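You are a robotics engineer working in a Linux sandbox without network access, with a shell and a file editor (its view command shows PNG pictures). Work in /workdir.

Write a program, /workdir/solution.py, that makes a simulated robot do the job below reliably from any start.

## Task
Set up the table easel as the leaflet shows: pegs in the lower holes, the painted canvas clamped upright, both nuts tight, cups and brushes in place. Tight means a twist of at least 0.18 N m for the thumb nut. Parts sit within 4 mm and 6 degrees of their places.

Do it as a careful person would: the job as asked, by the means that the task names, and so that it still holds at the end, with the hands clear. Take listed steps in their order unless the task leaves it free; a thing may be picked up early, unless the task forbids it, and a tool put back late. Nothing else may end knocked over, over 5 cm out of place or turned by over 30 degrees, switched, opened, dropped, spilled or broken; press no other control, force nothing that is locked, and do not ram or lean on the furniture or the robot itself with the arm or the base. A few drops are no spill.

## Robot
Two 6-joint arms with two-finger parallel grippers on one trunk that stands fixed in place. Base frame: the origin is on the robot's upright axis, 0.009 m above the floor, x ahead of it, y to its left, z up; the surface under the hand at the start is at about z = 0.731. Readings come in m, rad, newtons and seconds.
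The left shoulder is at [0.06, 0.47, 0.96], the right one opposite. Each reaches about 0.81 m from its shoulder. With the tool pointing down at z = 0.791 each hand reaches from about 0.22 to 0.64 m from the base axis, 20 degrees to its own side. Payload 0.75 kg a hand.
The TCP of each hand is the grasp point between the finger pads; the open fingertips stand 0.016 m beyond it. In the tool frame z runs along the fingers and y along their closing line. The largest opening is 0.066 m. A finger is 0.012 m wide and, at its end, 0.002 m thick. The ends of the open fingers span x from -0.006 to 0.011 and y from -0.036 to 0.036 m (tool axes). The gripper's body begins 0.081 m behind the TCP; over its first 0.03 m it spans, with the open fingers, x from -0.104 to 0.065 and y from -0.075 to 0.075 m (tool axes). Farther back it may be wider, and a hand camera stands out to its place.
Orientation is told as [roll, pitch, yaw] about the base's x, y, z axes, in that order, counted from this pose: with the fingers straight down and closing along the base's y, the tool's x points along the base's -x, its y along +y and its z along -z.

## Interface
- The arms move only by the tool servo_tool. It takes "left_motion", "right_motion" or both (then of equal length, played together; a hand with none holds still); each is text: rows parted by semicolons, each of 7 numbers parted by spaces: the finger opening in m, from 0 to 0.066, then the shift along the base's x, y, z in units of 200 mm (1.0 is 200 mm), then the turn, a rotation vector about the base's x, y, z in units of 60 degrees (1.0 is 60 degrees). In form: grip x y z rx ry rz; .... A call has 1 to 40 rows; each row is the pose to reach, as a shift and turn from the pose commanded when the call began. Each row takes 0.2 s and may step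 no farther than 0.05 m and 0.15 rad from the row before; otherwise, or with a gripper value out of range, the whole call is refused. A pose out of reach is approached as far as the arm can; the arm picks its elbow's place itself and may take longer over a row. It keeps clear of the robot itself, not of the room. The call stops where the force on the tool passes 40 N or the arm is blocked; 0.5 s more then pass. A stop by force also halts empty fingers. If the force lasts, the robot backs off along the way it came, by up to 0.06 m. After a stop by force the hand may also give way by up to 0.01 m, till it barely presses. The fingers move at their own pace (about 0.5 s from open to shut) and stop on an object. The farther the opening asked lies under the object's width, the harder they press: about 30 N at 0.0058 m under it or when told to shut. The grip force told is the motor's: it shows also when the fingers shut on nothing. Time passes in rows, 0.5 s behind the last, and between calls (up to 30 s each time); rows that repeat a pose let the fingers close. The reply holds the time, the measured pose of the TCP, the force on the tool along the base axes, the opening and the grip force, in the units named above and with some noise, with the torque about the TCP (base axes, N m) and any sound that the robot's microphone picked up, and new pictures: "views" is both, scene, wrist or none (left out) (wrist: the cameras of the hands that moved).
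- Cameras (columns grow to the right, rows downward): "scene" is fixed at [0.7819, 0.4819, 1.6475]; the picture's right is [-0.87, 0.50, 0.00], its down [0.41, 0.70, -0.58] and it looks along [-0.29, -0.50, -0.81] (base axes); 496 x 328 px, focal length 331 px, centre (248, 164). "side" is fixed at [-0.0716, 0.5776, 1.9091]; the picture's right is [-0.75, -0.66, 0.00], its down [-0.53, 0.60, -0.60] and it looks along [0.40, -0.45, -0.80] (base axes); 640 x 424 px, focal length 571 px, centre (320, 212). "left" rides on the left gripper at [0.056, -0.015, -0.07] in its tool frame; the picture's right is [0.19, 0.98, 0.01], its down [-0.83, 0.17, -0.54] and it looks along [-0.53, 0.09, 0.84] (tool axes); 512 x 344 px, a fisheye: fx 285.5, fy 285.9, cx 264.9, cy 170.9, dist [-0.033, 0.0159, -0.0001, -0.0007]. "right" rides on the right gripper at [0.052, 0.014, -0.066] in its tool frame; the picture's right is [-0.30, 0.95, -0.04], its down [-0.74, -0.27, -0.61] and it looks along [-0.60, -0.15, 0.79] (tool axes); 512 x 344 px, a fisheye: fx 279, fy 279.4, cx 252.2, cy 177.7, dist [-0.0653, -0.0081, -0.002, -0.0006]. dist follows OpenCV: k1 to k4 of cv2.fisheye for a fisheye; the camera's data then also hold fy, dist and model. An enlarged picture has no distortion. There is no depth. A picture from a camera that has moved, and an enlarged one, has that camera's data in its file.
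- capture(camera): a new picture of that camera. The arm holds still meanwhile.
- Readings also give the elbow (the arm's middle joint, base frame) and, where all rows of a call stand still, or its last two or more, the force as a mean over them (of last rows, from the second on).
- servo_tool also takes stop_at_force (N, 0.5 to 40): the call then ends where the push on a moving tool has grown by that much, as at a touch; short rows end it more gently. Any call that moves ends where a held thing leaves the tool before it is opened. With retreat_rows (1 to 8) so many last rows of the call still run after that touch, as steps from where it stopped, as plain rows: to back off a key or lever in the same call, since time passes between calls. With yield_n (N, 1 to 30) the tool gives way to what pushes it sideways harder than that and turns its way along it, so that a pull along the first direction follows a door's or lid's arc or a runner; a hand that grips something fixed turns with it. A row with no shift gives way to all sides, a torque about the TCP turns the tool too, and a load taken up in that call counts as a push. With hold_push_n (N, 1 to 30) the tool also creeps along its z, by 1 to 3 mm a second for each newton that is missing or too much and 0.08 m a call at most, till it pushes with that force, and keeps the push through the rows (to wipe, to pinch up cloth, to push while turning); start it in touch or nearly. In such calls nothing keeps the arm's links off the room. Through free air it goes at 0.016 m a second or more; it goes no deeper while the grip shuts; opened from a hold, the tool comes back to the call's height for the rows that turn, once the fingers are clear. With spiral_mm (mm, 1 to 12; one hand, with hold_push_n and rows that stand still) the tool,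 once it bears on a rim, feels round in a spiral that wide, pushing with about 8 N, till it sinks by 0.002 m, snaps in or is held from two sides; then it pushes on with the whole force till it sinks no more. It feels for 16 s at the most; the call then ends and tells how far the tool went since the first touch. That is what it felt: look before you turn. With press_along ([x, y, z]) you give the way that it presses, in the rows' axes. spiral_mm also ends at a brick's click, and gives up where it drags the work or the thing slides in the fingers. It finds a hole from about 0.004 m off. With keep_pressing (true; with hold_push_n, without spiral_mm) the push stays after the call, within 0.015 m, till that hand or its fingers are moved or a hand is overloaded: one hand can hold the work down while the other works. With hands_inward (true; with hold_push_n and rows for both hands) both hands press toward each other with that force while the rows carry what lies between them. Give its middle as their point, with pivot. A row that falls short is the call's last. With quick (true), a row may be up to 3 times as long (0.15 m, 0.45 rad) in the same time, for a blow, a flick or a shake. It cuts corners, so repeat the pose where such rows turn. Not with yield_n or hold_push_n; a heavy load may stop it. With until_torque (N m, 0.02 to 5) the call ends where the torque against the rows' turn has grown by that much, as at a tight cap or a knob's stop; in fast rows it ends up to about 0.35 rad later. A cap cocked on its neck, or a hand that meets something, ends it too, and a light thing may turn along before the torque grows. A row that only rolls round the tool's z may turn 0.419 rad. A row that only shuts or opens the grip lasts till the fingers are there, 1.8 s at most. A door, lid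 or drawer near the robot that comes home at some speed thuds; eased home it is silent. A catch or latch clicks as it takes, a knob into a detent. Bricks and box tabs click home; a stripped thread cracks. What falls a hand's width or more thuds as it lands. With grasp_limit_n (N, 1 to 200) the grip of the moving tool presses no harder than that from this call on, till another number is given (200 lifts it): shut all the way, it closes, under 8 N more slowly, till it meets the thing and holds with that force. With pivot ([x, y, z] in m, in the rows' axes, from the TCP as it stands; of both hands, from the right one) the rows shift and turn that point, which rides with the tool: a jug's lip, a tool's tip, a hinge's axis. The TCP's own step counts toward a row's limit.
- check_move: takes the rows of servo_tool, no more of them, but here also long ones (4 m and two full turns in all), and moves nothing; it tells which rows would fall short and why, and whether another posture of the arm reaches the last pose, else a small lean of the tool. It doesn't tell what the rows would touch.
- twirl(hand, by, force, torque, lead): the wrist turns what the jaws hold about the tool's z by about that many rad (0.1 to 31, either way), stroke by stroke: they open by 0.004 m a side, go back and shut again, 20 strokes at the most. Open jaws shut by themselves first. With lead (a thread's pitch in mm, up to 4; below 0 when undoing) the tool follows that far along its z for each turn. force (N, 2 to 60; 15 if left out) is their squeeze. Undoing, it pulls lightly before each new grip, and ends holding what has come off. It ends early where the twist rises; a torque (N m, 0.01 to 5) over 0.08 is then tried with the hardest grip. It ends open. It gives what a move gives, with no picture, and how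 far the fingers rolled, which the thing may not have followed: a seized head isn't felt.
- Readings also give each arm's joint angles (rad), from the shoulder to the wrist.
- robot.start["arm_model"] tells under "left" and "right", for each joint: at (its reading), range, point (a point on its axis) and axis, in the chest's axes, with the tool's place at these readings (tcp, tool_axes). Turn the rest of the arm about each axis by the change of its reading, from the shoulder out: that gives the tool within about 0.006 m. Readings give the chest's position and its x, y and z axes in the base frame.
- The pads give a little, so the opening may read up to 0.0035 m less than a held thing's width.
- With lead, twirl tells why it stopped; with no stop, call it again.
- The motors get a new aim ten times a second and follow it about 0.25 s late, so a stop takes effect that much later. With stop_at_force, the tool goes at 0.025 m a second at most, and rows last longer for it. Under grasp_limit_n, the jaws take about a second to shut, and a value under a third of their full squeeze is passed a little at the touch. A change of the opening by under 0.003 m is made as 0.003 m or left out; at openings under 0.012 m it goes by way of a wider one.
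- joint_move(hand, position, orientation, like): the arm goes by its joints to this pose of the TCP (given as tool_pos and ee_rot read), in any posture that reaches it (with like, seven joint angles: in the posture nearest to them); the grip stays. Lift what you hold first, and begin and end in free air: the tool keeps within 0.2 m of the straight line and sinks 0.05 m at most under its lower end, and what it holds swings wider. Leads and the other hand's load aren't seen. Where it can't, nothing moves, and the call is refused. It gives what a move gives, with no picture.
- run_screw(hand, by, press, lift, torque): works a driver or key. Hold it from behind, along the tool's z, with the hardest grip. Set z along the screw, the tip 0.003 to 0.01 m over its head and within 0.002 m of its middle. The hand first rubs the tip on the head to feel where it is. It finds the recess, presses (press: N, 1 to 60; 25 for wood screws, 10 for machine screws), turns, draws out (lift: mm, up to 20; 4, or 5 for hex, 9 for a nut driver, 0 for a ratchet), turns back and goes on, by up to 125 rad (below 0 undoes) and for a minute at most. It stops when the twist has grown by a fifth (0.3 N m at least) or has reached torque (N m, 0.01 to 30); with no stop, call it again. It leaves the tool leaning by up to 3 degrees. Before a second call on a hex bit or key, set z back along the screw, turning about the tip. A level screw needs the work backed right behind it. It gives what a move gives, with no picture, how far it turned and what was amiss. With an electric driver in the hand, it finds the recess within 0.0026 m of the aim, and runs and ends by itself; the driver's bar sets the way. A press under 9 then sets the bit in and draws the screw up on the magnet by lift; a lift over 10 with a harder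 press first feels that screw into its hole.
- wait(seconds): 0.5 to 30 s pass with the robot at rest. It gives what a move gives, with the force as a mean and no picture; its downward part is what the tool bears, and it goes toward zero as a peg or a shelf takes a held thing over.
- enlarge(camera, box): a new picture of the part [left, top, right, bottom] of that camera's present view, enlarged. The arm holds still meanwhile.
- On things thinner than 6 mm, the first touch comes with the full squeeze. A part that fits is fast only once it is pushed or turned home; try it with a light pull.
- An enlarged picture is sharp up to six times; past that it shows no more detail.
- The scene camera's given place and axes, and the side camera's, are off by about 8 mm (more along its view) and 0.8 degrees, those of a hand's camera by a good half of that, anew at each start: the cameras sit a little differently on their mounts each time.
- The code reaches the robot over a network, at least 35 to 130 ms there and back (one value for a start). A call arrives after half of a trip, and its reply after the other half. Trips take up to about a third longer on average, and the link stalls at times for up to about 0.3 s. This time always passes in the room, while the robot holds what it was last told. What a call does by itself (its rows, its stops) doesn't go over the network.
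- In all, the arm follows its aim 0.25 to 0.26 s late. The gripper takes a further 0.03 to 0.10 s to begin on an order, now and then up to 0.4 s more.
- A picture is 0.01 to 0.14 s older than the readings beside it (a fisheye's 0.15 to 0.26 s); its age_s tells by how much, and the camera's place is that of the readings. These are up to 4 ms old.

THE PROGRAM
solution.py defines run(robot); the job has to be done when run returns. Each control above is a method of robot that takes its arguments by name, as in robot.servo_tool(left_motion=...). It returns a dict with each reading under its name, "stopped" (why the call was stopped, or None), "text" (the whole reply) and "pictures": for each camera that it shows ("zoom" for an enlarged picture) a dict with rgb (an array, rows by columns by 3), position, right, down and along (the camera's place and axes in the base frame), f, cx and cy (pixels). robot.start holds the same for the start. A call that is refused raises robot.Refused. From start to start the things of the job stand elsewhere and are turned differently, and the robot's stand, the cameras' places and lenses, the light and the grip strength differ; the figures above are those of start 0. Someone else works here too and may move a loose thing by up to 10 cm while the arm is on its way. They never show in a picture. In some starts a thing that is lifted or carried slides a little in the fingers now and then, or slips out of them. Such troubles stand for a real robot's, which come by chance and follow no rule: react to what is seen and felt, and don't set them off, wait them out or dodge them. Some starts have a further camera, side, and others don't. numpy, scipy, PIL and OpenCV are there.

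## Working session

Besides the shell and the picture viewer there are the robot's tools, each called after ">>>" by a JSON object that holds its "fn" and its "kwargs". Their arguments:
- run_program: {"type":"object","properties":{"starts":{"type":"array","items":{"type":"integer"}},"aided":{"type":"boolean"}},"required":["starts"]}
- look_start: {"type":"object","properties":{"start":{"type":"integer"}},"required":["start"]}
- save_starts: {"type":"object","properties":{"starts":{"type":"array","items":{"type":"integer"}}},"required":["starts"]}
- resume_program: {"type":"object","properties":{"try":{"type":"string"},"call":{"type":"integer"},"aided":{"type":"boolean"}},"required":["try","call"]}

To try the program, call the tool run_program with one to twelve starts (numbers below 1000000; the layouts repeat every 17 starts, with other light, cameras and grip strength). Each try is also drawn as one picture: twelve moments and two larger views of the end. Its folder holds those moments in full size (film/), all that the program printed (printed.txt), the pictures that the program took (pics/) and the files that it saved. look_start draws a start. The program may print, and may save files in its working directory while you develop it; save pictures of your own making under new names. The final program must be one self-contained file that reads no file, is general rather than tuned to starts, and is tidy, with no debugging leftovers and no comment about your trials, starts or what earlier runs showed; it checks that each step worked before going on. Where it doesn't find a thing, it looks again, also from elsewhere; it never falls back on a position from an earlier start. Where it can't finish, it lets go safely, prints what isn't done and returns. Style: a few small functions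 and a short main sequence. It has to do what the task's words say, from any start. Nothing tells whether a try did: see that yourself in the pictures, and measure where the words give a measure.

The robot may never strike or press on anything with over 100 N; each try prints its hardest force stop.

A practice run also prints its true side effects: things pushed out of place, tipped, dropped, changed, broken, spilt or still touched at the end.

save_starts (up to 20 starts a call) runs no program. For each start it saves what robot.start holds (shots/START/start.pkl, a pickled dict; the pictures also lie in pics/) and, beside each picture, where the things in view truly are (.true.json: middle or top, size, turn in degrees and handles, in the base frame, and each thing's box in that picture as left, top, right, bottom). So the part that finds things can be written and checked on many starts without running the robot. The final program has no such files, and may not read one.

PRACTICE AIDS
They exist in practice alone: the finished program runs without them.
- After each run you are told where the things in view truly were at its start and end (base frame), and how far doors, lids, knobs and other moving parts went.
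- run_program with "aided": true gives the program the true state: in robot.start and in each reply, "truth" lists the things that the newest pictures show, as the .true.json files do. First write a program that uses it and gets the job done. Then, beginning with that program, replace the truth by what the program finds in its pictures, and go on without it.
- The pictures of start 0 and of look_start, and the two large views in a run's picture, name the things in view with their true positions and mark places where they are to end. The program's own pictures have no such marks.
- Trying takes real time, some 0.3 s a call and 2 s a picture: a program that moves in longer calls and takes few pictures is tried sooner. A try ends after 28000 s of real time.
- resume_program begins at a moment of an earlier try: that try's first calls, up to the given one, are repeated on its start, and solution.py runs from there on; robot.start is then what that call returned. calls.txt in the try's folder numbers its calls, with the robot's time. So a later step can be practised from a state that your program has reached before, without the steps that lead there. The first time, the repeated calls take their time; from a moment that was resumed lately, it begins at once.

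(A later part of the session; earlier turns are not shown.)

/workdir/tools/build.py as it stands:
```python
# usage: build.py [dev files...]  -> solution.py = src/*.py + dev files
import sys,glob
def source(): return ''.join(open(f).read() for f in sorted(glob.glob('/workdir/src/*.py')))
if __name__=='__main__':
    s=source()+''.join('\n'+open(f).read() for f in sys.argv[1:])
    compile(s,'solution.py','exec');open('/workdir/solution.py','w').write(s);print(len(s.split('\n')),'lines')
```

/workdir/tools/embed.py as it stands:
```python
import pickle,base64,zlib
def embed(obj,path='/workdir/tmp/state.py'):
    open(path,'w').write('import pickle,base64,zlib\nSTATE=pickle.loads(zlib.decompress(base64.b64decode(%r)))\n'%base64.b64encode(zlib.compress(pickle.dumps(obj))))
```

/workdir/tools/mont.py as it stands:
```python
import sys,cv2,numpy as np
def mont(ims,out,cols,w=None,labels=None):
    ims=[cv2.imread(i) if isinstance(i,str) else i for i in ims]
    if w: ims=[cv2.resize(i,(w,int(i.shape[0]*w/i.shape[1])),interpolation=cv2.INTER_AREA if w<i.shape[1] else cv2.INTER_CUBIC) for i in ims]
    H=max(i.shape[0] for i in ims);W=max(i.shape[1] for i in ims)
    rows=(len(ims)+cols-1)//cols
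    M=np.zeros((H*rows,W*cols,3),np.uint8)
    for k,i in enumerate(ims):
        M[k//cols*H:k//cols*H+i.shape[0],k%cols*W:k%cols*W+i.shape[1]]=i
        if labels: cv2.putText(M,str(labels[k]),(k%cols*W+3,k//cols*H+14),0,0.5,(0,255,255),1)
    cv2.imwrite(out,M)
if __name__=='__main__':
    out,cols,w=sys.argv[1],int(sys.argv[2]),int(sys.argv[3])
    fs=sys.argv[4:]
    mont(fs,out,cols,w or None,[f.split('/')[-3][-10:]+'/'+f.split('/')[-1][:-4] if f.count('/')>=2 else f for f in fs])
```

```bash
cd /workdir; ls runs | tail -15; grep -a PEGS runs/054*/log.txt | cut -c1-260; cat tools/dev_trace.py
```

```text
052_start10
052_start13
052_start15
052_start2
052_start3
052_start8
053_start51
053_start53
053_start54
053_start55
053_start57
053_start59
053_start61
053_start64
054_start54
PEGS after ledge peg [-60,-8,58]/83 peg [59,-8,58]/83 upr [-61,0,119]/10 upr [59,2,119]/10 led [-1,-9,76]/7 can [254,174,57]/0 cla [-258,111,5]/0 [583 t957 cpu16]
PEGS after canvas peg [-60,-8,58]/84 peg [59,-8,58]/83 upr [-61,0,119]/10 upr [59,1,119]/10 led [-1,-9,76]/7 can [1,-14,130]/12 cla [-258,111,5]/0 [638 t1040 cpu22]
PEGS after clamp peg [-60,-8,58]/84 peg [59,-8,58]/84 upr [-61,0,119]/11 upr [59,2,119]/11 led [-1,-9,76]/7 can [1,-13,130]/11 cla [0,-5,184]/14 [723 t1177 cpu40]
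PEGS after head rail peg [-60,-8,58]/84 peg [59,-8,58]/84 upr [-61,0,119]/11 upr [59,2,119]/11 led [-1,-9,76]/7 can [1,-13,130]/11 cla [0,-5,184]/14 [783 t1265 cpu43]
PEGS after nut peg [-60,-8,58]/84 peg [59,-8,58]/84 upr [-61,0,119]/10 upr [59,2,119]/10 led [-1,-9,76]/7 can [1,-13,130]/11 cla [0,-5,184]/13 [841 t1355 cpu46]
PEGS stroke 3 0.12 peg [-60,-8,58]/84 peg [59,-8,58]/84 upr [-61,0,119]/10 upr [59,2,119]/10 led [-1,-9,76]/7 can [1,-14,130]/11 cla [0,-5,184]/12 [862 t1395 cpu48]
PEGS stroke 6 0.12 peg [-59,-8,58]/84 peg [60,-8,58]/84 upr [-60,0,119]/10 upr [60,2,119]/10 led [0,-9,76]/7 can [2,-12,130]/11 cla [0,-5,184]/12 [875 t1425 cpu48]
PEGS stroke 9 0.12 peg [-59,-8,58]/84 peg [60,-8,58]/84 upr [-60,0,119]/10 upr [60,1,119]/10 led [0,-9,76]/7 can [2,-12,130]/11 cla [0,-5,184]/12 [888 t1454 cpu48]
PEGS stroke 12 0.12 peg [-59,-8,58]/84 peg [60,-8,58]/84 upr [-60,0,119]/10 upr [60,2,119]/10 led [0,-9,76]/7 can [3,-12,130]/11 cla [0,-5,184]/11 [901 t1484 cpu48]
PEGS stroke 15 0.12 peg [-59,-8,58]/84 peg [61,-8,58]/84 upr [-60,0,119]/10 upr [60,1,119]/10 led [1,-9,77]/7 can [3,-12,130]/11 cla [0,-5,184]/11 [914 t1514 cpu48]
PEGS stroke 18 0.12 peg [-59,-8,58]/84 peg [61,-8,58]/83 upr [-60,0,119]/10 upr [60,2,119]/10 led [1,-9,77]/7 can [3,-12,130]/11 cla [0,-4,184]/11 [927 t1542 cpu48]
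PEGS stroke 21 0.12 peg [-59,-9,58]/84 peg [61,-9,58]/84 upr [-59,0,119]/10 upr [60,2,119]/10 led [1,-8,76]/10 can [3,-12,130]/10 cla [0,-4,183]/11 [940 t1574 cpu49]
PEGS stroke 24 0.12 peg [-59,-10,59]/84 peg [60,-10,59]/84 upr [-60,0,119]/10 upr [60,2,119]/10 led [1,-9,76]/10 can [4,-12,130]/10 cla [1,-5,183]/10 [953 t1604 cpu49]
PEGS stroke 26 0.12 peg [-59,-10,59]/84 peg [60,-10,59]/84 upr [-60,0,119]/10 upr [60,2,119]/11 led [1,-9,76]/10 can [4,-12,130]/10 cla [1,-5,183]/10 [963 t1617 cpu49]
PEGS stroke 27 0.5 peg [-59,-11,59]/85 peg [60,-12,59]/85 upr [-60,-1,119]/10 upr [60,0,119]/10 led [1,-10,75]/10 can [3,-13,130]/10 cla [0,-6,183]/11 [969 t1628 cpu49]
PEGS stroke 28 0.5 peg [-59,-12,59]/85 peg [60,-13,59]/85 upr [-60,0,119]/10 upr [60,0,119]/10 led [0,-10,75]/10 can [3,-13,130]/10 cla [0,-6,183]/11 [974 t1639 cpu49]
PEGS stroke 29 0.27 peg [-59,-12,59]/85 peg [60,-13,59]/86 upr [-60,0,119]/10 upr [60,0,119]/10 led [1,-10,75]/11 can [3,-13,130]/11 cla [0,-6,183]/11 [979 t1644 cpu49]
PEGS after nut peg [-59,-12,59]/85 peg [60,-13,59]/86 upr [-60,0,119]/10 upr [60,1,119]/10 led [1,-10,75]/11 can [3,-13,129]/11 cla [0,-5,183]/11 [1044 t1739 cpu53]
PEGS stroke 3 0.12 peg [-59,-13,59]/86 peg [61,-15,58]/87 upr [-60,0,119]/11 upr [60,1,119]/10 led [1,-9,76]/11 can [4,-12,129]/11 cla [1,-5,183]/11 [1065 t1784 cpu55]
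PEGS stroke 6 0.12 peg [-59,-16,57]/89 peg [60,-18,55]/99 upr [-60,0,119]/10 upr [60,0,119]/10 led [0,-11,73]/11 can [4,-14,126]/11 cla [0,-5,181]/11 [1078 t1818 cpu55]
PEGS stroke 9 0.12 peg [-59,-19,55]/101 peg [60,-19,53]/106 upr [-60,0,119]/10 upr [60,1,119]/10 led [1,-10,72]/11 can [3,-14,125]/11 cla [0,-5,179]/11 [1091 t1853 cpu55]
PEGS stroke 12 0.12 peg [-59,-19,52]/107 peg [60,-19,52]/107 upr [-60,0,119]/10 upr [60,1,119]/10 led [1,-10,72]/11 can [3,-14,125]/11 cla [1,-5,179]/11 [1104 t1890 cpu55]
PEGS stroke 15 0.12 peg [-59,-19,52]/107 peg [60,-19,52]/107 upr [-60,0,119]/11 upr [60,1,119]/11 led [1,-10,72]/11 can [3,-13,126]/11 cla [0,-5,179]/11 [1117 t1924 cpu55]
PEGS stroke 18 0.12 peg [-59,-19,52]/107 peg [60,-19,52]/107 upr [-60,0,119]/10 upr [60,0,119]/10 led [1,-11,72]/10 can [3,-13,126]/11 cla [0,-5,179]/11 [1130 t1960 cpu56]
PEGS stroke 21 0.12 peg [-59,-19,52]/108 peg [60,-19,52]/107 upr [-59,0,119]/10 upr [60,1,119]/10 led [1,-10,72]/10 can [3,-13,126]/10 cla [0,-5,179]/11 [1143 t1996 cpu56]
PEGS stroke 22 0.12 peg [-59,-19,52]/108 peg [60,-19,52]/107 upr [-59,0,119]/10 upr [60,1,119]/10 led [1,-11,72]/10 can [3,-13,126]/10 cla [0,-5,179]/10 [1149 t2002 cpu56]
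PEGS stroke 23 0.5 peg [-60,-19,52]/108 peg [59,-19,52]/107 upr [-60,0,119]/10 upr [60,1,119]/10 led [0,-11,72]/10 can [3,-13,126]/10 cla [0,-5,179]/10 [1155 t2013 cpu56]
PEGS stroke 24 0.5 peg [-60,-19,52]/108 peg [59,-19,52]/107 upr [-60,0,119]/10 upr [60,1,119]/10 led [0,-10,71]/10 can [3,-13,126]/10 cla [0,-5,179]/10 [1160 t2023 cpu56]
PEGS stroke 25 0.27 peg [-60,-19,52]/108 peg [60,-19,52]/107 upr [-60,0,119]/10 upr [60,1,119]/10 led [0,-10,71]/10 can [3,-13,126]/10 cla [0,-5,179]/10 [1165 t2029 cpu56]
import sys, traceback, resource
MAIN = Bench
BENCH = []
def now(): return f"[{BENCH[0].arms[0].robot.n} t{BENCH[0].arms[0].reply['time_s']:.0f} cpu{time.process_time():.0f}]"
def callers(): return [f.name for f in traceback.extract_stack() if f.name not in ('wrap', 'callers', '<genexpr>', '<lambda>')]
def wrap(owner, name):
    def deco(g):
        f = getattr(owner, name) if owner else globals()[name]
        def wrap(*a, **k): return g(f, *a, **k)
        setattr(owner, name, wrap) if owner else globals().__setitem__(name, wrap)
    return deco
@wrap(Trouble, '__init__')
def _(f, e, *a): f(e, *a); log('  TROUBLE', now(), a, [c for c in callers() if c != '_'][-6:])
@wrap(Bench, '__init__')
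def _(f, b, r): BENCH[:] = [b]; f(b, r)
@wrap(Bench, 'refit')
def _(g, b, th, views, *a, **k):
    f = g(b, th, views, *a, **k); C = [c for c in callers() if c not in ('_', 'update', 'judge')]
    if 'likeliest' in C: return f
    if f.support < .68 or C[-1] in ('misplacement', 'line_up', 'update_hold'): show(views, [(th.shape, f.pose)], C[-1] + '_' + th.name)
    if f.support < .62 or C[-1] in ('misplacement', 'update_hold'): pickle.dump(dict(tag=C[-1], result=f.pose, views=[dict(pack(v), free=v.free, cast=v.cast, doubt=v.doubt) for v in views], name=th.name, pose=th.pose, a=a, k=k, things=[(t.name, t.pose) for t in b.things if t is not th], mat=b.mat.pose), open(f'fit{SHOTS[0]:03d}.pkl', 'wb'))
    log('   ', SHOTS[0], C[-1], th.name, 'moved', (twist_to(th.pose, f.pose) / U6).round(1), 'sup', round(f.support, 2), f.count, round(f.merit, 2)); return f
@wrap(Bench, 'register')
def _(f, b, views, seat, part):
    if seat.name in ('nut', 'peg') and len(views) == 3: pickle.dump(dict(views=[dict(pack(v), free=v.free, cast=v.cast, doubt=v.doubt) for v in views], name=part.name, pose=part.pose, seat=seat.local, things=[(t.name, t.pose) for t in b.things if t is not part], mat=b.mat.pose), open(f'reg{SHOTS[0]:03d}.pkl', 'wb'))
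    p = [v.pose[:3, 3].copy() for v in views]; f(b, views, seat, part); log('    register', *[f'{((v.pose[:3, 3] - q) / MM).round(1)}~{(np.diag(v.doubt)[:2] ** .5 / MM).round(1)}' for v, q in zip(views, p)])
@wrap(None, 'likeliest')
def _(f, b, g, name, *a):
    s, t = f(b, g, name, *a); log('  likeliest', name, a, round(s, 2), (t.pose[:3, 3] / MM).round(), round(yaw_of(t.pose) / DEG), 'tilt', round(np.arccos(min(t.pose[2, 2], 1)) / DEG)); return s, t
@wrap(Plan, '__init__')
def _(f, p, b, part, seat):
    f(p, b, part, seat); a, g = p.holds[p.first]; m = p.moves.get(p.first, [None])[0]
    log('  plan', now(), part.name, round(p.cost, 2), a.name, 'pad', (carry(g.tool, PAD) / MM).round(), 'z', g.tool[:3, 2], 'y', g.tool[:3, 1].round(), 'seat' if m is seat else ('stand', m.local[:3, 3].round(3).tolist()) if isinstance(m, Seat) else m)
@wrap(Descent, 'sink')
def _(f, d, aside, force=0):
    p = d.place / MM; r = f(d, aside, force); log('    sink', (np.array(aside) / MM).round(1), force, p.round(1), '->', (d.place / MM).round(1), (twist_to(d.at, d.part.pose)[3:] @ d.axes / DEG).round(1), 'F', (d.arm.reading('wrist_force') @ d.axes).round(), 'w', round(d.arm.reading('width') / MM, 1), d.arm.reading('grasp_force'), now()); return r
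@wrap(None, 'misplacement')
def _(f, b, arm, part, seat):
    r = f(b, arm, part, seat); log('  MISPLACED', part.name, (r / MM).round(1), 'tilt', round(np.arccos(min(1, part.pose[:3, 2] @ seat.pose[:3, 2])) / DEG, 1)); return r
@wrap(Winder, 'swing')
def _(f, w, *a, **k):
    r = f(w, *a, **k)
    if k:
        w.count = getattr(w, 'count', 0) + 1
        if not r or a[1] == 2 or w.count % 6 == 1: log('    stroke', w.count, w.arm.name, w.span, a, k['until_torque'], 'STOP' if not r else '', round(w.angle), ((carry(inverse(w.tool_at(w.angle)) @ w.arm.pose, PAD) - PAD) @ w.tool[:3, :3].T / MM).round(1), 'T', (w.arm.reading('ft_torque') @ w.home[:3, 2]).round(2), 'F', (w.arm.reading('wrist_force') @ w.home[:3, :3]).round(), w.arm.reading('width'), now())
    return r
@wrap(None, 'install')
def _(f, b, seat, *a):
    k = sum(t.fitted for t in b.things); save(b, f's{k}'); log('STEP', k, seat.name, now()); return f(b, seat, *a)
@wrap(None, 'tighten')
def _(f, b, *a): save(b, f'n{sum(t.fitted for t in b.things) - 1}'); return f(b, *a)
@wrap(None, 'withdraw')
def _(f, b):
    save(b, 'end'); f(b); print('fitted', sum(t.fitted for t in b.things), now(), 'MB', resource.getrusage(0).ru_maxrss // 1000)
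@wrap(None, 'take_stock')
def _(f, b, *a):
    E = np.array([twist_to(b.base.pose, v.pose @ s) / U6 for v, s, k in b.sightings]); log('SURVEY', len(E), np.sqrt((E ** 2).mean(0)), now()); f(b, *a)
@wrap(None, 'run')
def _(f, robot):
    try:
        if 'STATE' not in globals(): return f(Counted(robot))
        b = resumed(robot); S = leaflet_steps(b.base)
        for t in b.things:
            if t.holder is b.base: t.seat = min((s for s in S if s.name == t.name), key=lambda s: norm(s.pose[:3, 3] - t.pose[:3, 3]))
        try:
            for k in KS:
                part = next((t for t in b.things if t.fitted and t.seat is S[k]), None) or install(b, S[k])
                if part.name == 'nut': tighten(b, part, S[k])
        except Trouble as e: print(e)
        withdraw(b)
    except Exception: log(traceback.format_exc()); raise
```

```bash
cd /workdir; cat tools/resume.py tools/dev_common.py tools/dev_setup.py; ls runs/054*/ | head -20; grep -a STATE runs/054*/log.txt runs/053_start54/log.txt
```

```text
# usage: resume.py TRYDIR tag devfile...   builds solution.py for resuming
import sys,pickle,subprocess,glob
sys.path.insert(0,'/workdir/tools')
from embed import embed
d=glob.glob(f'/workdir/runs/{sys.argv[1]}*')[0]
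if sys.argv[2]=='survey':
    S=pickle.load(open(d+'/survey.pkl','rb')); S={k:S[k] for k in('base','arms','truth')}; S['call']=85
else: S=pickle.load(open(f'{d}/state_{sys.argv[2]}.pkl','rb'))
embed(S); subprocess.run(['python','/workdir/tools/build.py','tools/dev_common.py','tmp/state.py','tools/dev_setup.py']+sys.argv[3:]); print('try',d.split('/')[-1],'call',S['call'])
import pickle, time
np.set_printoptions(precision=2, suppress=True, linewidth=190)
U6 = np.repeat([MM, DEG], 3)
LOG = open('log.txt', 'w')
def log(*a): print(*a, file=LOG, flush=True)
def pack(v):
    return dict(rgb=v.rgb, pose=v.pose, focus=v.focus, centre=v.centre, dist=v.dist, arm=v.arm.name, opening=v.opening, told=v.told_joints, mount=v.arm.mount, told_mount=v.arm.told_mount)
def arm_state(a): return dict(offsets=a.offsets, shoulder=a.shoulder, mount=a.mount, aim=a.aim, way=a.way, opening=a.opening, lagv=(a.lag.values, a.lag.doubt), sure=a.sure, casts=a.casts)
def true_pose(t): return flat_pose(*t['centre'][:2], t['foot_top_z'][0], t['yaw'] * DEG)
def kind_of(n): return {'easel upright':'upright','rest peg':'peg','picture ledge':'ledge','top clamp':'clamp','painted canvas':'canvas','dipper cup':'cup','thumb nut':'nut','easel base':'base'}.get(n,n.replace('stencil ',''))
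class Counted:
    def __init__(s, robot, n=0): s.robot, s.n, s.start, s.talk = robot, n, robot.start, False
    def __getattr__(s, k):
        f = getattr(s.robot, k)
        if k == 'Refused': return f
        def call(**kw):
            s.n += 1; r = f(**kw)
            if r.get('truth'): s.truth = r['truth']
            if k not in ('capture', 'enlarge') and (r.get('stopped') or s.talk or any(l and not l.startswith(('left', 'right', 'chest', 'time', 'stops so far')) for l in r['text'].split('\n'))): 'torque grew' in str(r.get('stopped')) or log('CALL', s.n, k, [l[:300] for l in r['text'].split('\n') if not l.startswith(('left', 'right', 'chest', 'pic', 'time'))])
            return r
        return call
def resumed(robot):
    R = Counted(robot, STATE['call'])
    R.start = dict(robot.start, pictures={n: R.capture(camera=n)['pictures'][n] for n in ('left', 'right')})
    R.start.update({k: v for k, v in R.wait(seconds=.5).items() if k != 'pictures'})
    b = MAIN(R)
    for a, s in zip(b.arms, STATE['arms']): a.__dict__.update(s)
    for a in b.arms:
        if hasattr(a, 'lagv'): a.lag.values, a.lag.doubt = a.lagv
    if 'things' in STATE:
        load_state(b, STATE)
    else:
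        tr = STATE['truth']; W = shifted(STATE['base'], -Z * FEET * MM) @ inverse(true_pose(tr[0]))
        b.base = Thing('base', BASE, STATE['base']); b.floor = b.base.pose[2, 3] - FEET * MM
        b.things = [b.base] + [Thing(kind_of(t['name']), SHAPES[kind_of(t['name'])], W @ true_pose(t)) for t in tr[1:]]
        b.furniture += [slab((0.2, -1, 0), (1, 1, b.floor)), slab((max(t.pose[0, 3] for t in b.things if t.name == 'upright') + .05, -.2, 0), (1, .2, 1.02))]
    return b
def load_state(b, S):
    mk = lambda n, boxes, local: Thing(n, BASE if n == 'base' else MAT if n == 'mat' else SHAPES[n] if n in SHAPES else shape_of(boxes), local)
    b.things = [mk(n, bx, l) for n, bx, l, h in S['things']]; b.furniture = [mk(n, bx, l) for n, bx, l in S['furniture']]
    for t, (n, bx, l, h) in zip(b.things, S['things']): t.holder = None if h is None else (b.arms + b.things)[h]
    for t, f in zip(b.things, S.get('fitted', [t.holder is b.things[0] for t in b.things])): t.fitted = f
    b.base = b.things[0]; b.floor = S['floor']; b.__dict__.update(S.get('more', {})); b.unexplored = []
    if b.furniture[0].name != 'mat': b.furniture.insert(0, Thing('mat', MAT, flat_pose(.505, -.036, b.floor, -3 * DEG)))
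    b.mat = b.furniture[0]
def shape_of(boxes): s = Shape(); s.boxes = [x[:2] for x in boxes]; return s
def save(b, tag):
    R = b.arms[0].robot
    pickle.dump(dict(call=R.n, arms=[arm_state(a) for a in b.arms], floor=b.floor, fitted=[t.fitted for t in b.things], things=[(t.name, t.shape.boxes, t.local, (b.arms + b.things).index(t.holder) if t.holder else None) for t in b.things], furniture=[(t.name, t.shape.boxes, t.local) for t in b.furniture], more={k: getattr(b, k) for k in ('last_seen',) if hasattr(b, k)}), open(f'state_{tag}.pkl', 'wb'))
    log('STATE', tag, 'call', R.n, 'time', b.arms[0].reply['time_s'])
SHOTS = [0]
def show(views, items, tag):
    ims = []
    for v in views:
        im = v.rgb[..., ::-1].copy(); im[v.free == 0] = im[v.free == 0] * .8 + (40, 0, 0)
        for sh, T in items:
            eye = carry(inverse(T), v.pose[:3, 3]); p = sh.outline(eye)[0]; p = p[~sh.hides(eye, p)]
            for u in v.pixels(carry(T, p)):
                if abs(u).max() < 3000: cv2.circle(im, tuple((u * 4).round().astype(int).tolist()), 3, (0, 255, 0), -1, cv2.LINE_AA, 2)
        ims.append(cv2.resize(im, (im.shape[1] * 440 // im.shape[0], 440), interpolation=cv2.INTER_AREA))
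    SHOTS[0] += 1; cv2.imwrite(f'v{SHOTS[0]:03d}_{tag}.jpg'.replace(' ', ''), np.hstack(ims))
calls.txt
film
film.png
fit001.pkl
fit002.pkl
fit004.pkl
fit006.pkl
fit008.pkl
fit009.pkl
fit010.pkl
fit012.pkl
fit013.pkl
fit015.pkl
fit016.pkl
fit018.pkl
fit019.pkl
fit020.pkl
fit022.pkl
fit023.pkl
log.txt
runs/054_start54/log.txt:STATE s5 call 492 time 810.8
runs/054_start54/log.txt:STATE s6 call 583 time 956.7
runs/054_start54/log.txt:STATE s7 call 638 time 1040.1
runs/054_start54/log.txt:STATE s8 call 723 time 1176.6
runs/054_start54/log.txt:STATE s9 call 783 time 1264.6
runs/054_start54/log.txt:STATE n9 call 841 time 1355.0
runs/054_start54/log.txt:STATE s10 call 990 time 1659.5
runs/054_start54/log.txt:STATE n10 call 1044 time 1739.3
runs/054_start54/log.txt:STATE end call 1176 time 2041.8
runs/053_start54/log.txt:STATE s0 call 124 time 265.5
runs/053_start54/log.txt:STATE s1 call 194 time 372.4
runs/053_start54/log.txt:STATE s2 call 263 time 479.0
runs/053_start54/log.txt:STATE s3 call 330 time 584.0
runs/053_start54/log.txt:STATE s4 call 427 time 719.4
runs/053_start54/log.txt:STATE s5 call 489 time 809.5
runs/053_start54/log.txt:STATE s6 call 583 time 960.3
runs/053_start54/log.txt:STATE s7 call 635 time 1045.6
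runs/053_start54/log.txt:STATE s8 call 711 time 1177.1
runs/053_start54/log.txt:STATE s9 call 775 time 1263.6
runs/053_start54/log.txt:STATE n9 call 835 time 1358.8
runs/053_start54/log.txt:STATE s10 call 975 time 1664.9
runs/053_start54/log.txt:STATE n10 call 1030 time 1753.0
runs/053_start54/log.txt:STATE s11 call 1150 time 2066.2
runs/053_start54/log.txt:STATE s12 call 1198 time 2134.3
runs/053_start54/log.txt:STATE s13 call 1285 time 2342.4
runs/053_start54/log.txt:STATE s14 call 1358 time 2444.5
runs/053_start54/log.txt:STATE s15 call 1412 time 2529.8
runs/053_start54/log.txt:STATE end call 1467 time 2611.9
```

View /workdir/runs/054_start54/film.png

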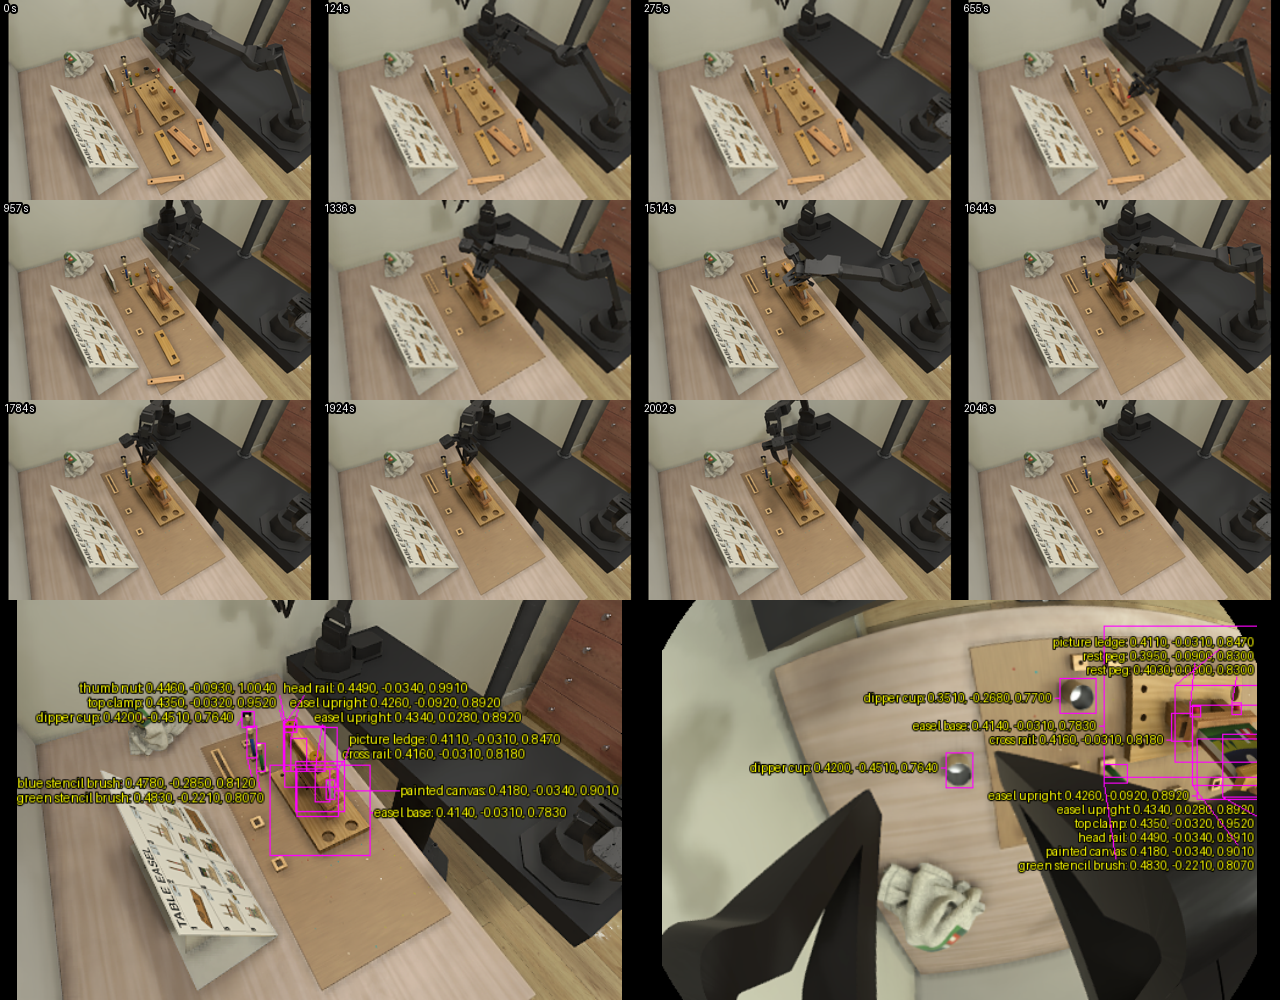

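```bash
cd /workdir; grep -av PEGS runs/054_start54/log.txt | sed -n '/STATE n9/,$p' | cut -c1-220; ls runs/054_start54/*.jpg | tail -20; ls runs/054_start54/film
```

```text
STATE n9 call 841 time 1355.0
    18 __init__ nut moved [ 0.5  0.3 -0.3 -0.2  0.4 -1.6] sup 0.87 83 0.92
    stroke 1 left 90 (90.0, 6) 0.12  90 [ 0.7 -0.7  1.1] T 0.08 F [-2. -4. -1.] 0.0254 [852 t1374 cpu48]
    stroke 7 left 90 (90.0, 6) 0.12  90 [ 0.4 -0.3  0.8] T 0.02 F [-2. -4. -1.] 0.0254 [878 t1434 cpu48]
    stroke 13 left 90 (90.0, 6) 0.12  90 [0.5 0.2 1.8] T 0.03 F [-2. -4. -3.] 0.0254 [904 t1493 cpu48]
    stroke 19 left 90 (90.0, 6) 0.12  90 [ 0.1 -0.5  1.2] T 0.11 F [-3. -5. -1.] 0.0254 [930 t1551 cpu48]
    stroke 25 left 90 (90.0, 6) 0.12 STOP 3 [ 0.3 -1.   2.3] T -0.1 F [-5. -3. -3.] 0.0254 [956 t1610 cpu49]
    stroke 26 left 90 (63.0, 2) 0.12 STOP 29 [-0.4  0.8  3.3] T -0.11 F [-1. -2.  1.] 0.0254 [961 t1616 cpu49]
    stroke 27 left 90 (63.0, 2) 0.5  62 [-0.8  0.6 -1.6] T 0.4 F [-2. -4. -3.] 0.0257 [967 t1627 cpu49]
    stroke 28 left 90 (63.0, 2) 0.5  62 [-0.9  1.1  0.1] T 0.44 F [-3. -5. -1.] 0.0257 [972 t1638 cpu49]
    stroke 29 left 90 (63.0, 2) 0.27 STOP 30 [-0.4  0.1 -0.7] T 0.07 F [-1.  0. -0.] 0.0257 [977 t1643 cpu49]
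    18 find_base base moved [ 0.3 -0.1  0.  -0.  -0.  -0. ] sup 0.92 463 0.96
    register [-0.  -0.2 -0. ]~[1.6 1.7] [0. 0. 0.]~[1.9 1.9]
    19 misplacement nut moved [ 0.8 -1.  -0.9  0.2  0.7  2.3] sup 0.87 166 0.9
  MISPLACED nut [ 0.6  1.2 -6.3] tilt 0.7
STATE s10 call 990 time 1659.5
STEP 10 nut [990 t1660 cpu50]
    19 examine nut moved [ 0.8 -0.6  0.2 -0.8 -1.8  4.6] sup 0.9 139 0.94
  plan [997 t1673 cpu51] nut 0.82 right pad [ 0.  0. 10.] z [ 0.31  0.   -0.95] y [0. 1. 0.] seat
    19 take nut moved [-0.   0.3 -0.1 -0.  -0.   0. ] sup 0.88 78 0.95
  plan [1012 t1691 cpu51] nut 0.24 right pad [ 0.  0. 10.] z [ 0.31  0.   -0.95] y [0. 1. 0.] seat
    19 find_base base moved [-0.1 -0.6  0.  -0.  -0.  -0.1] sup 0.94 454 0.97
    20 update_hold nut moved [-0.  -0.1  0.5 -0.3  0.3  0. ] sup 0.83 153 0.85
    register [-0.7 -0.2 -0.5]~[0.3 0.6] [-0.8 -0.1  0.6]~[0.7 0.9] [-0.6  0.8  0.2]~[0.8 0.8]
    21 line_up nut moved [-0.7  0.3  0.9 -0.  -0.  -0. ] sup 0.77 145 0.8
    sink [0. 0.] 0 [0.2 0.2 5.7] -> [ 0.1 -0.2  0.2] [ 0.4  0.6 -0. ] F [-3.  4.  4.] w 25.4 33.2 [1034 t1728 cpu53]
    register [-0.  0. -0.]~[1.4 1.9] [-0.2 -0.1  0. ]~[1.4 1.8]
    22 misplacement nut moved [ 1.6  0.2 -0.6  1.7  0.4  6.2] sup 0.92 166 0.95
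  MISPLACED nut [-0.3  1.7 -0.3] tilt 0.7
STATE n10 call 1044 time 1739.3
    22 __init__ nut moved [ 1.7  0.  -0.6  0.9  0.1  6.2] sup 0.87 78 0.93
    stroke 1 right 105 (105.0, 6) 0.12  105 [0.8 0.1 0.3] T 0.06 F [ 5. -3. -1.] 0.0257 [1055 t1760 cpu55]
    stroke 7 right 105 (105.0, 6) 0.12  104 [ 1.4 -0.1 -1. ] T 0.08 F [ 4. -4. -1.] 0.026 [1081 t1828 cpu55]
    stroke 13 right 105 (105.0, 6) 0.12  105 [-0.6 -0.4  0.1] T -0.01 F [-1. -0.  2.] 0.026 [1107 t1901 cpu55]
    stroke 19 right 105 (105.0, 6) 0.12  105 [ 1.6 -0.5  0.1] T 0.07 F [ 3. -4. -1.] 0.0257 [1133 t1971 cpu56]
    stroke 21 right 105 (105.0, 6) 0.12 STOP 67 [ 0.5 -0.3  0.4] T -0.15 F [ 0.  2. -1.] 0.0257 [1141 t1995 cpu56]
    stroke 22 right 105 (70.5, 2) 0.12 STOP 36 [-0.4 -0.5 -0.1] T -0.17 F [ 1. -3. -2.] 0.026 [1147 t2001 cpu56]
    stroke 23 right 105 (70.5, 2) 0.5  68 [ 2.6 -2.3 -2.1] T 0.39 F [ 6. -5. -0.] 0.0254 [1153 t2012 cpu56]
    stroke 24 right 105 (70.5, 2) 0.5  69 [ 1.2 -1.2  0.2] T 0.2 F [ 4. -3. -1.] 0.0254 [1158 t2022 cpu56]
    stroke 25 right 105 (70.5, 2) 0.27 STOP 41 [ 0.3 -2.4 -0.8] T -0.02 F [-1.  1.  1.] 0.0254 [1163 t2028 cpu56]
    22 find_base base moved [-1.8  0.5 -0.  -0.  -0.  -0.9] sup 0.94 173 0.96
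    register [0. 0. 0.]~[1.9 1.9] [0. 0. 0.]~[1.9 1.9]
    23 misplacement nut moved [-2.5 -0.5 -1.1  0.1  0.4 -2.4] sup 0.93 161 0.96
  MISPLACED nut [ 0.3  2.2 -6.6] tilt 0.5
STATE end call 1176 time 2041.8
runs/054_start54/v004_misplacement_ledge.jpg
runs/054_start54/v005_take_canvas.jpg
runs/054_start54/v006_update_hold_canvas.jpg
runs/054_start54/v007_line_up_canvas.jpg
runs/054_start54/v008_misplacement_canvas.jpg
runs/054_start54/v009_update_hold_clamp.jpg
runs/054_start54/v010_update_hold_clamp.jpg
runs/054_start54/v011_line_up_clamp.jpg
runs/054_start54/v012_misplacement_clamp.jpg
runs/054_start54/v013_update_hold_headrail.jpg
runs/054_start54/v014_line_up_headrail.jpg
runs/054_start54/v015_misplacement_headrail.jpg
runs/054_start54/v016_update_hold_nut.jpg
runs/054_start54/v017_line_up_nut.jpg
runs/054_start54/v018_misplacement_nut.jpg
runs/054_start54/v019_misplacement_nut.jpg
runs/054_start54/v020_update_hold_nut.jpg
runs/054_start54/v021_line_up_nut.jpg
runs/054_start54/v022_misplacement_nut.jpg
runs/054_start54/v023_misplacement_nut.jpg
00_0s.png
01_124s.png
02_275s.png
03_655s.png
04_957s.png
05_1336s.png
06_1514s.png
07_1644s.png
08_1784s.png
09_1924s.png
10_2002s.png
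11_2046s.png
```

```bash
cd /workdir; cat tools/sim.py tools/lib.py; cat tmp/s3.py; sed -n 1,140p src/d_vision.py
```

```text
# kinematics-only stand-in for the robot
exec(open('/workdir/tools/lib.py').read())
import truths
def log(*a): print(*a, flush=True)
exec(open('/workdir/tools/dev_setup.py').read())
class Sim:
    Refused = RuntimeError
    def __init__(s, n):
        s.start = fake(n).start; s.n = 0; s.t = 0; s.width = {}
        s.T = {h: pose(s.start[h + '_tool_pos'], Rotation.from_euler('xyz', s.start[h + '_ee_rot']).as_matrix() @ TOOL_DOWN) for h in ('left', 'right')}; s.w = dict(left=.066, right=.066)
    def reply(s):
        s.n += 1; r = dict(stopped=None, time_s=s.t)
        for h, T in s.T.items(): r.update({h + '_tool_pos': T[:3, 3], h + '_ee_rot': Rotation.from_matrix(T[:3, :3] @ TOOL_DOWN).as_euler('xyz'), h + '_width': s.w[h]})
        return r
    def servo_tool(s, **k):
        for h in s.T:
            if h + '_motion' in k:
                rows = np.array([r.split() for r in k[h + '_motion'].split(';')], float); d = rows[:, 1:] * np.repeat([.2, np.pi / 3], 3)
                Ts = [s.T[h]] + [nudged(s.T[h], x) for x in d]; st = np.array([twist_to(a, b) for a, b in zip(Ts, Ts[1:])])
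                assert len(rows) <= 40 and norm(st[:, :3]).max() < .05 and norm(st[:, 3:]).max() < .15, st
                s.T[h] = Ts[-1]; s.w[h] = rows[-1, 0] or s.width.get(h, 0); s.t += .5 + .2 * len(rows)
        return s.reply()
    def joint_move(s, hand, position, orientation, like=None):
        s.T[hand] = pose(position, Rotation.from_euler('xyz', orientation).as_matrix() @ TOOL_DOWN); s.t += .8; return s.reply()
    def wait(s, seconds): return s.reply()
Lag.__call__ = lambda s, j, w: np.zeros(6)
Lag.learn = lambda *a: None
class Blank:
    def __init__(s, a): s.pose = a.pose @ a.mount; s.arm = a
Arm.picture = lambda a, box=None: Blank(a)
Bench.zoom = lambda b, a, p: Blank(a)
class Good:
    def __init__(s, t): s.pose, s.support = t.pose, 1
Bench.refit = lambda b, t, *a, **k: Good(t)
Bench.register = lambda *a: None
_take = take
def take(bench, arm, part, grip, at): arm.robot.width[arm.name] = grip.width; return _take(bench, arm, part, grip, at)
_plan = Plan.__init__
def plan_init(p, b, part, seat):
    t = time.time(); _plan(p, b, part, seat); a, g = p.holds[p.first]; m = p.moves.get(p.first, [None])[0]
    if VERBOSE: log('  plan', part.name, round(p.cost, 2), a.name, 'pad', carry(g.tool, PAD) / MM, 'z', g.tool[:3, 2], 'y', g.tool[:3, 1], 'seat' if m is seat else 'stand' if isinstance(m, Seat) else m, round(time.time() - t, 1), 's')
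Plan.__init__ = plan_init
VERBOSE = True
def from_state(path):
    S = pickle.load(open(path, 'rb')); R = Sim(int(path.split('start')[1].split('/')[0]) % 17); b = Bench(R)
    for a, s in zip(b.arms, S['arms']): a.__dict__.update(s); R.T[a.name] = links(a.aim, a.told_shoulder)[-1]
    b.arms[0].reply.update(R.reply()); load_state(b, S); return b
def locate(b, part): b.look_twice(b.arm_for(part), part.corners(0.012), [part])
def from_truth(n):
    R = Sim(n); b = Bench(R); tr = truths.things(n)
    base = next(t for t in tr if t['name'] == 'easel base'); b.floor = base['foot_top_z'][0]; b.base.pose = shifted(true_pose(base), Z * FEET * MM)
    mat = pickle.load(open('/workdir/tmp/mats.pkl', 'rb'))[n] if n != 13 else flat_pose(.46, .05, b.floor, 0)
    b.mat = Thing('mat', MAT, mat); b.furniture = [b.mat] + b.furniture + surroundings(mat); b.unexplored = []
    b.things = [b.base] + [Thing(kind_of(t['name']), SHAPES[kind_of(t['name'])], true_pose(t)) for t in tr if kind_of(t['name']) in SHAPES]
    return b
_lower = Descent.run
def lower(d): _lower(d); d.arm.slide(d.at @ inverse(d.part.local))
Descent.run = lower
def upto(n, k):
    b = from_truth(n); S = leaflet_steps(b.base)
    for j, seat in enumerate(S[:k + 1]):
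        if j == 9: nut0 = next(t for t in b.things if t.name == 'nut').pose
        if j == 10: b.things.append(Thing('nut', SHAPES['nut'], nut0))
        part = loose_part(b, seat)
        if j < k: part.holder, part.local, part.fitted = b.base, seat.local, True
    return b, part, S[k]
import sys,glob,pickle,os,time
sys.path[:0]=['/workdir/tools']
for _f in sorted(glob.glob('/workdir/src/*.py')): exec(compile(open(_f).read(),_f,'exec'))
from mont import mont
np.set_printoptions(precision=2,suppress=True,linewidth=190)
U6=np.repeat([MM,DEG],3)
class FakeRobot:
    def __init__(s,start): s.start=start
def fake(n=0): return FakeRobot(pickle.load(open(f'/workdir/shots/{n}/start.pkl','rb')))
def draw(v,items,scale=1,mask=True):
    im=v.rgb[...,::-1].copy()
    if mask: im[v.free==0]=im[v.free==0]*.7+(60,0,0)
    im=cv2.resize(im,None,fx=scale,fy=scale,interpolation=cv2.INTER_CUBIC)
    for sh,T in items:
        eye=carry(inverse(T),v.pose[:3,3]);p=sh.outline(eye)[0];p=p[~sh.hides(eye,p)]
        for u in v.pixels(carry(T,p)):
            if abs(u).max()<3000: cv2.circle(im,tuple(((u+.5)*scale*4-2).round().astype(int).tolist()),3,(0,255,0),-1,cv2.LINE_AA,2)
    return im
def true_pose(t): return flat_pose(*t['centre'][:2],t['foot_top_z'][0],t['yaw']*DEG)
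def unpack(d):
    v=View(dict(rgb=d['rgb'],right=X,down=Y,along=Z,position=X,f=1,cx=0,cy=0));v.pose=d['pose'];v.focus=d['focus'];v.centre=d['centre'];v.dist=d['dist'];v.opening=d['opening'];v.told_joints=d['told'];v.name=d['arm'];v.mount=d['mount'];v.told_mount=d['told_mount']
    mask_fingers(v,d['mount']);return v
def kind_of(n): return {'easel upright':'upright','rest peg':'peg','picture ledge':'ledge','top clamp':'clamp','painted canvas':'canvas','dipper cup':'cup','thumb nut':'nut','easel base':'base'}.get(n,n.replace('stencil ',''))

def run_views(d,first=0,count=16,state='end'):
    import json
    S=pickle.load(open(f'{d}/state_{state}.pkl','rb')); n=int(d.split('start')[-1]); b=Bench(fake(n)); V=[]
    for a,s in zip(b.arms,S['arms']): a.__dict__.update(s)
    b.floor=S['floor']; cams=['left']*3+['right']*8+['left']*5
    for f,c in list(zip([f for f in sorted(glob.glob(d+'/pics/*.png'),key=lambda f:int(os.path.basename(f).split('_')[0])) if '/000_' not in f],cams))[first:first+count]:
        v=View(dict(json.load(open(f[:-3]+'json')),rgb=cv2.imread(f)[...,::-1])); a=b.arms['right' in c[:12]]
        v.arm,v.opening=a,.066; v.told_joints=joints_for(v.pose@inverse(a.told_mount),a.told_shoulder); v.pose=a.camera_for(v.told_joints); mask_fingers(v,a.mount); V.append(v)
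    return b,V

def redo_survey(d):
    import json
    b=Bench(fake(int(d.split('start')[-1]))); V=[]; cams=['left']*3+['right']*8+['left']*5
    for f,c in zip([f for f in sorted(glob.glob(d+'/pics/*.png'),key=lambda f:int(os.path.basename(f).split('_')[0])) if '/000_' not in f],cams):
        v=View(dict(json.load(open(f[:-3]+'json')),rgb=cv2.imread(f)[...,::-1])); a=b.arms['right' in c[:12]]
        v.arm,v.opening=a,.066; v.told_joints=joints_for(v.pose@inverse(a.told_mount),a.told_shoulder); v.pose=a.camera_for(v.told_joints); mask_fingers(v,a.mount); V.append(v)
    fit = max((search_base(view, np.array([0.45, 0, b.floor]), 0.25, np.arange(0, 360, 3) * DEG) for view in V[:6:2]), key=lambda fit: fit.support ** 2 * min(fit.count, 600))
    b.base.pose=fit.pose
    for v in V[:6]: b.sight_base(v,.06)
    b.calibrate()
    for v in V[6:]:
        v.pose=v.arm.camera_for(v.told_joints); b.sight_base(v,.03); b.calibrate()
    return b,V
exec(open('/workdir/tools/sim.py').read())
VERBOSE=len(sys.argv)==2
_pi=Plan.__init__; PL=[]
def pi(p,b,part,seat): _pi(p,b,part,seat); PL.append(p)
Plan.__init__=pi
Bench.look=lambda b,a,*x,**k: Blank(a)
for n in map(int,sys.argv[1:]):
    b=from_truth(n); t0=time.time(); out=[]
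    for k,seat in enumerate(leaflet_steps(b.base)):
        if k==9: nut0=next(t for t in b.things if t.name=='nut').pose
        if k==10: b.things.append(Thing('nut',SHAPES['nut'],nut0))
        PL[:]=[]; part=loose_part(b,seat)
        try:
            part=install(b,seat,2); note=f'{PL[0].cost:.1f}'+'+'*(len(PL)-2)
            if seat.name=='nut': w=Winder(b,part,seat.pose@pose(-Z*THREAD)); w.leave(); note+=f'({w.arm.name[0]}{w.span}/{np.arccos(-w.tool[2,2])/DEG:.0f})'
        except Trouble as e:
            note=f'[{seat.name}: {e}]'; part.holder,part.local,part.fitted=b.base,seat.local,True
        out.append(note)
    print(n,' '.join(out),round(time.time()-t0),'s',b.arms[0].robot.n,flush=True)


# ---------------------------------------------------------------- seeing

ON_TABLE = [0.005, 0.005, 1e-5, 1e-5, 1e-5, 0.03]
FINGER_SECTIONS = [(16, -6.5, 9.5, 0, 1.5), (-26, -22, 21, 2.5, 20), (-36, -27, 30, 3.5, 24), (-48, -28, 29, 4.5, 26),
                   (-66, -22, 22, 6, 27)]       # z, least and greatest x, least and greatest y from the pad


def mask_fingers(view, mount):
    """Mark the hand's own fingers and the picture's dark rim as showing nothing."""
    tool = view.pose @ inverse(mount)
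    for side in (1, -1):
        rings = [np.array([(x, side * (y + view.opening / 2 / MM), z + 1.5) for x in (x0 - 1.5, x1 + 1.5) for y in (y0 - 1.5, y1 + 1.5)])
                 for z, x0, x1, y0, y1 in FINGER_SECTIONS]
        for near, far in zip(rings, rings[1:]):
            pixels = view.pixels(carry(tool, np.linspace(near, far, 6).reshape(-1, 3) * MM))
            cv2.fillConvexPoly(view.free, cv2.convexHull(np.clip(pixels, -3e4, 3e4).astype(np.int32)), 0)
    view.free[:3] = view.free[-3:] = view.free[:, :3] = view.free[:, -3:] = 0
    if view.dist is not None:
        off = norm(np.dstack(np.meshgrid(*map(np.arange, view.size))) - view.centre)
        view.free[off > 0.88 * view.focus[0]] = 0


def seen_edges(view, shape, at, covers=()):
    """The shape's edge points that a view shows, in the shape's frame: point, tangent, dark side, weight."""
    eye = view.pose[:3, 3]
    edges = shape.outline(carry(inverse(at), eye))
    world = carry(at, edges[0])
    keep = view.shows(view.pixels(world))
    for cover, where, grow in [(shape, at, -0.3 * MM), *((s, p, 1.5 * MM) for s, p in covers)]:
        keep[keep] = ~cover.hides(carry(inverse(where), eye), carry(inverse(where), world[keep]), grow)
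    return [column[keep] for column in edges]


def match_edges(view, shape, at, reach, covers):
    """For each edge point the nearest strong edge across it: point, pixel, normal, weight, clearness, px per m."""
    point, tangent, dark, weight = seen_edges(view, shape, at, covers)
    pixel = view.pixels(carry(at, point))
    along = unit(view.pixels(carry(at, point + tangent * 1e-4)) - pixel)
    normal = along[:, ::-1] * (-1, 1)
    darker = np.sign(((view.pixels(carry(at, point + dark * 1e-4)) - pixel) * normal).sum(1))
    scale = view.focus[0] / np.median(norm(carry(at, point) - view.pose[:3, 3])) if len(point) else 1.0
    span = max(reach * scale, 3.0)
    step = span / 10
    across = np.arange(-11, 12) * step
    line = pixel[:, None] + across[:, None] * normal[:, None]
    image = view.blurred(0.7 * step)
    tones = sum(sample(image, line + k * max(1.5, step) * along[:, None]) for k in (-1, 0, 1)) / 3
    slope = (tones[:, 2:] - tones[:, :-2]) / (2 * min(step, 1)) / (tones.mean((1, 2), keepdims=True) + 12)
    strength = norm(slope) * np.where(darker[:, None] * slope.sum(2) > 0, 0.1, 1)
    peak = np.zeros(strength.shape, bool)
    peak[:, 1:-1] = (strength[:, 1:-1] >= strength[:, :-2]) & (strength[:, 1:-1] >= strength[:, 2:])
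    best = np.clip((np.sqrt(strength) * peak * np.exp(-(across[1:-1] / span) ** 2)).argmax(1), 1, 19)
    each = np.arange(len(best))
    before, top, after = strength[each, best - 1], strength[each, best], strength[each, best + 1]
    offset = across[best + 1] + step * np.clip((before - after) / (2 * (before - 2 * top + after) - 1e-9), -1, 1)
    clear = np.minimum(top / 0.05, 1) ** 2 * peak[each, best]
    return point, pixel + offset[:, None] * normal, normal, weight, clear, scale


class Fit:
    """A shape's pose fitted to the edges in some views, and how well they bear it out.

    spread gives how far it may lie from the guess (3 shifts, 3 turns) in the axes of frame.
    With a slack of 1 each camera may shift as far as its place is in doubt."""

    def __init__(self, views, shape, guess, spread, frame=None, covers=(), reach=8 * MM, slack=1e-6):
        self.frame, self.blunt = squared(guess if frame is None else frame), shape.blunt
        in_frame = squared(inverse(self.frame) @ guess)
        prior = np.linalg.inv(block_diag(np.diag(spread) ** 2, *(slack * view.doubt for view in views)))
        self.values, self.pose = np.zeros(len(prior)), guess
        for span in reach * np.array([1, 1, 0.7, 0.5, 0.35, 0.25, 0.15]):
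            matches = [match_edges(view, shape, self.seen_by(view, k), span, covers) for k, view in enumerate(views)]
            for _ in range(3):
                parts = [self.errors(view, k, matches[k], span) for k, view in enumerate(views)]
                miss, slope, weight, close = map(np.concatenate, zip(*parts))
                knowledge = slope.T @ (slope * weight[:, None])
                self.values -= np.linalg.solve(knowledge + prior, slope.T @ (weight * miss) + prior @ self.values)
                self.pose = self.frame @ nudged(np.eye(4), self.values[:6]) @ in_frame
        self.knowledge, self.count = knowledge[:6, :6], len(close)
        self.support = close.sum() / (self.count + 8)
        shares = np.concatenate([match[3] for match in matches])
        self.merit = close @ shares / (shares.sum() + 2)        # like support, but short edges count as much as long ones

    def seen_by(self, view, index):
        return shifted(self.pose, view.pose[:3, :3] @ self.values[6 + 3 * index:9 + 3 * index])

    def errors(self, view, index, match, span):
        point, pixel, normal, weight, clear, scale = match
        world = carry(self.seen_by(view, index), point)
        here = view.pixels(world + np.vstack([np.zeros(3), np.eye(3) * 1e-5])[:, None])
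        miss = ((here[0] - pixel) * normal).sum(1)
        by_shift = ((here[1:] - here[0]) * normal).sum(2).T / 1e-5
        slope = np.zeros((len(point), len(self.values)))
        slope[:, :3] = by_shift @ self.frame[:3, :3]
        slope[:, 3:6] = np.cross(carry(inverse(self.frame), world), slope[:, :3])
        slope[:, 6 + 3 * index:9 + 3 * index] = by_shift @ view.pose[:3, :3]
        noise = max(0.3 * span * scale, 0.5)
        close = (abs(miss) < max(0.8, self.blunt * scale)) * np.minimum(3 * clear, 1)
        return miss, slope, weight * clear / (1 + (miss / noise) ** 2) ** 2 / (2 * noise) ** 2, close


def chroma(tones):
    """Colours apart from their brightness: how much redder than green, and how much greener than blue."""
    return -np.diff(np.log(tones + 12))


def likeness(colour, tint):
    """From 0 to 1: how far colours depart from the mat's in the way that the tint does."""
    along, across = colour @ tint, colour @ (tint[1], -tint[0])
    return np.clip((along - 0.6 * abs(across)) / np.dot(tint, tint), 0, 1)


def storey(points):
    return np.round(points[:, 2] / 0.007) * 0.007


class Grid:
    """A level raster over the table on which the evidence of several views is gathered."""

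    def __init__(self, views, low, high, step):
        self.views, self.step, self.levels = views, step, {}
        self.places = np.stack(np.meshgrid(*(np.arange(a, b, step) for a, b in zip(low, high)), indexing="ij"), -1)

    def evidence(self, height):
        """At a height: level edges (cosine and sine of twice their normal's angle), plumb edges and colour."""
        if height not in self.levels:
            points = np.insert(self.places, 2, height, 2)
            total = np.zeros(points.shape[:2] + (6,), np.float32)
            for view in self.views:
                cells = 8 * np.argwhere(view.shows(view.pixels(points[::8, ::8])))
                if len(cells):
                    area = tuple(slice(max(a - 8, 0), b + 8) for a, b in zip(cells.min(0), cells.max(0)))
                    total[area] += self.from_above(view, points[area])
            self.levels[height] = total[..., :5] / (total[..., 5:] + 0.3)
        return self.levels[height]

    def from_above(self, view, points):
        pixels, sight = view.pixels(points), points - view.pose[:3, 3]
```

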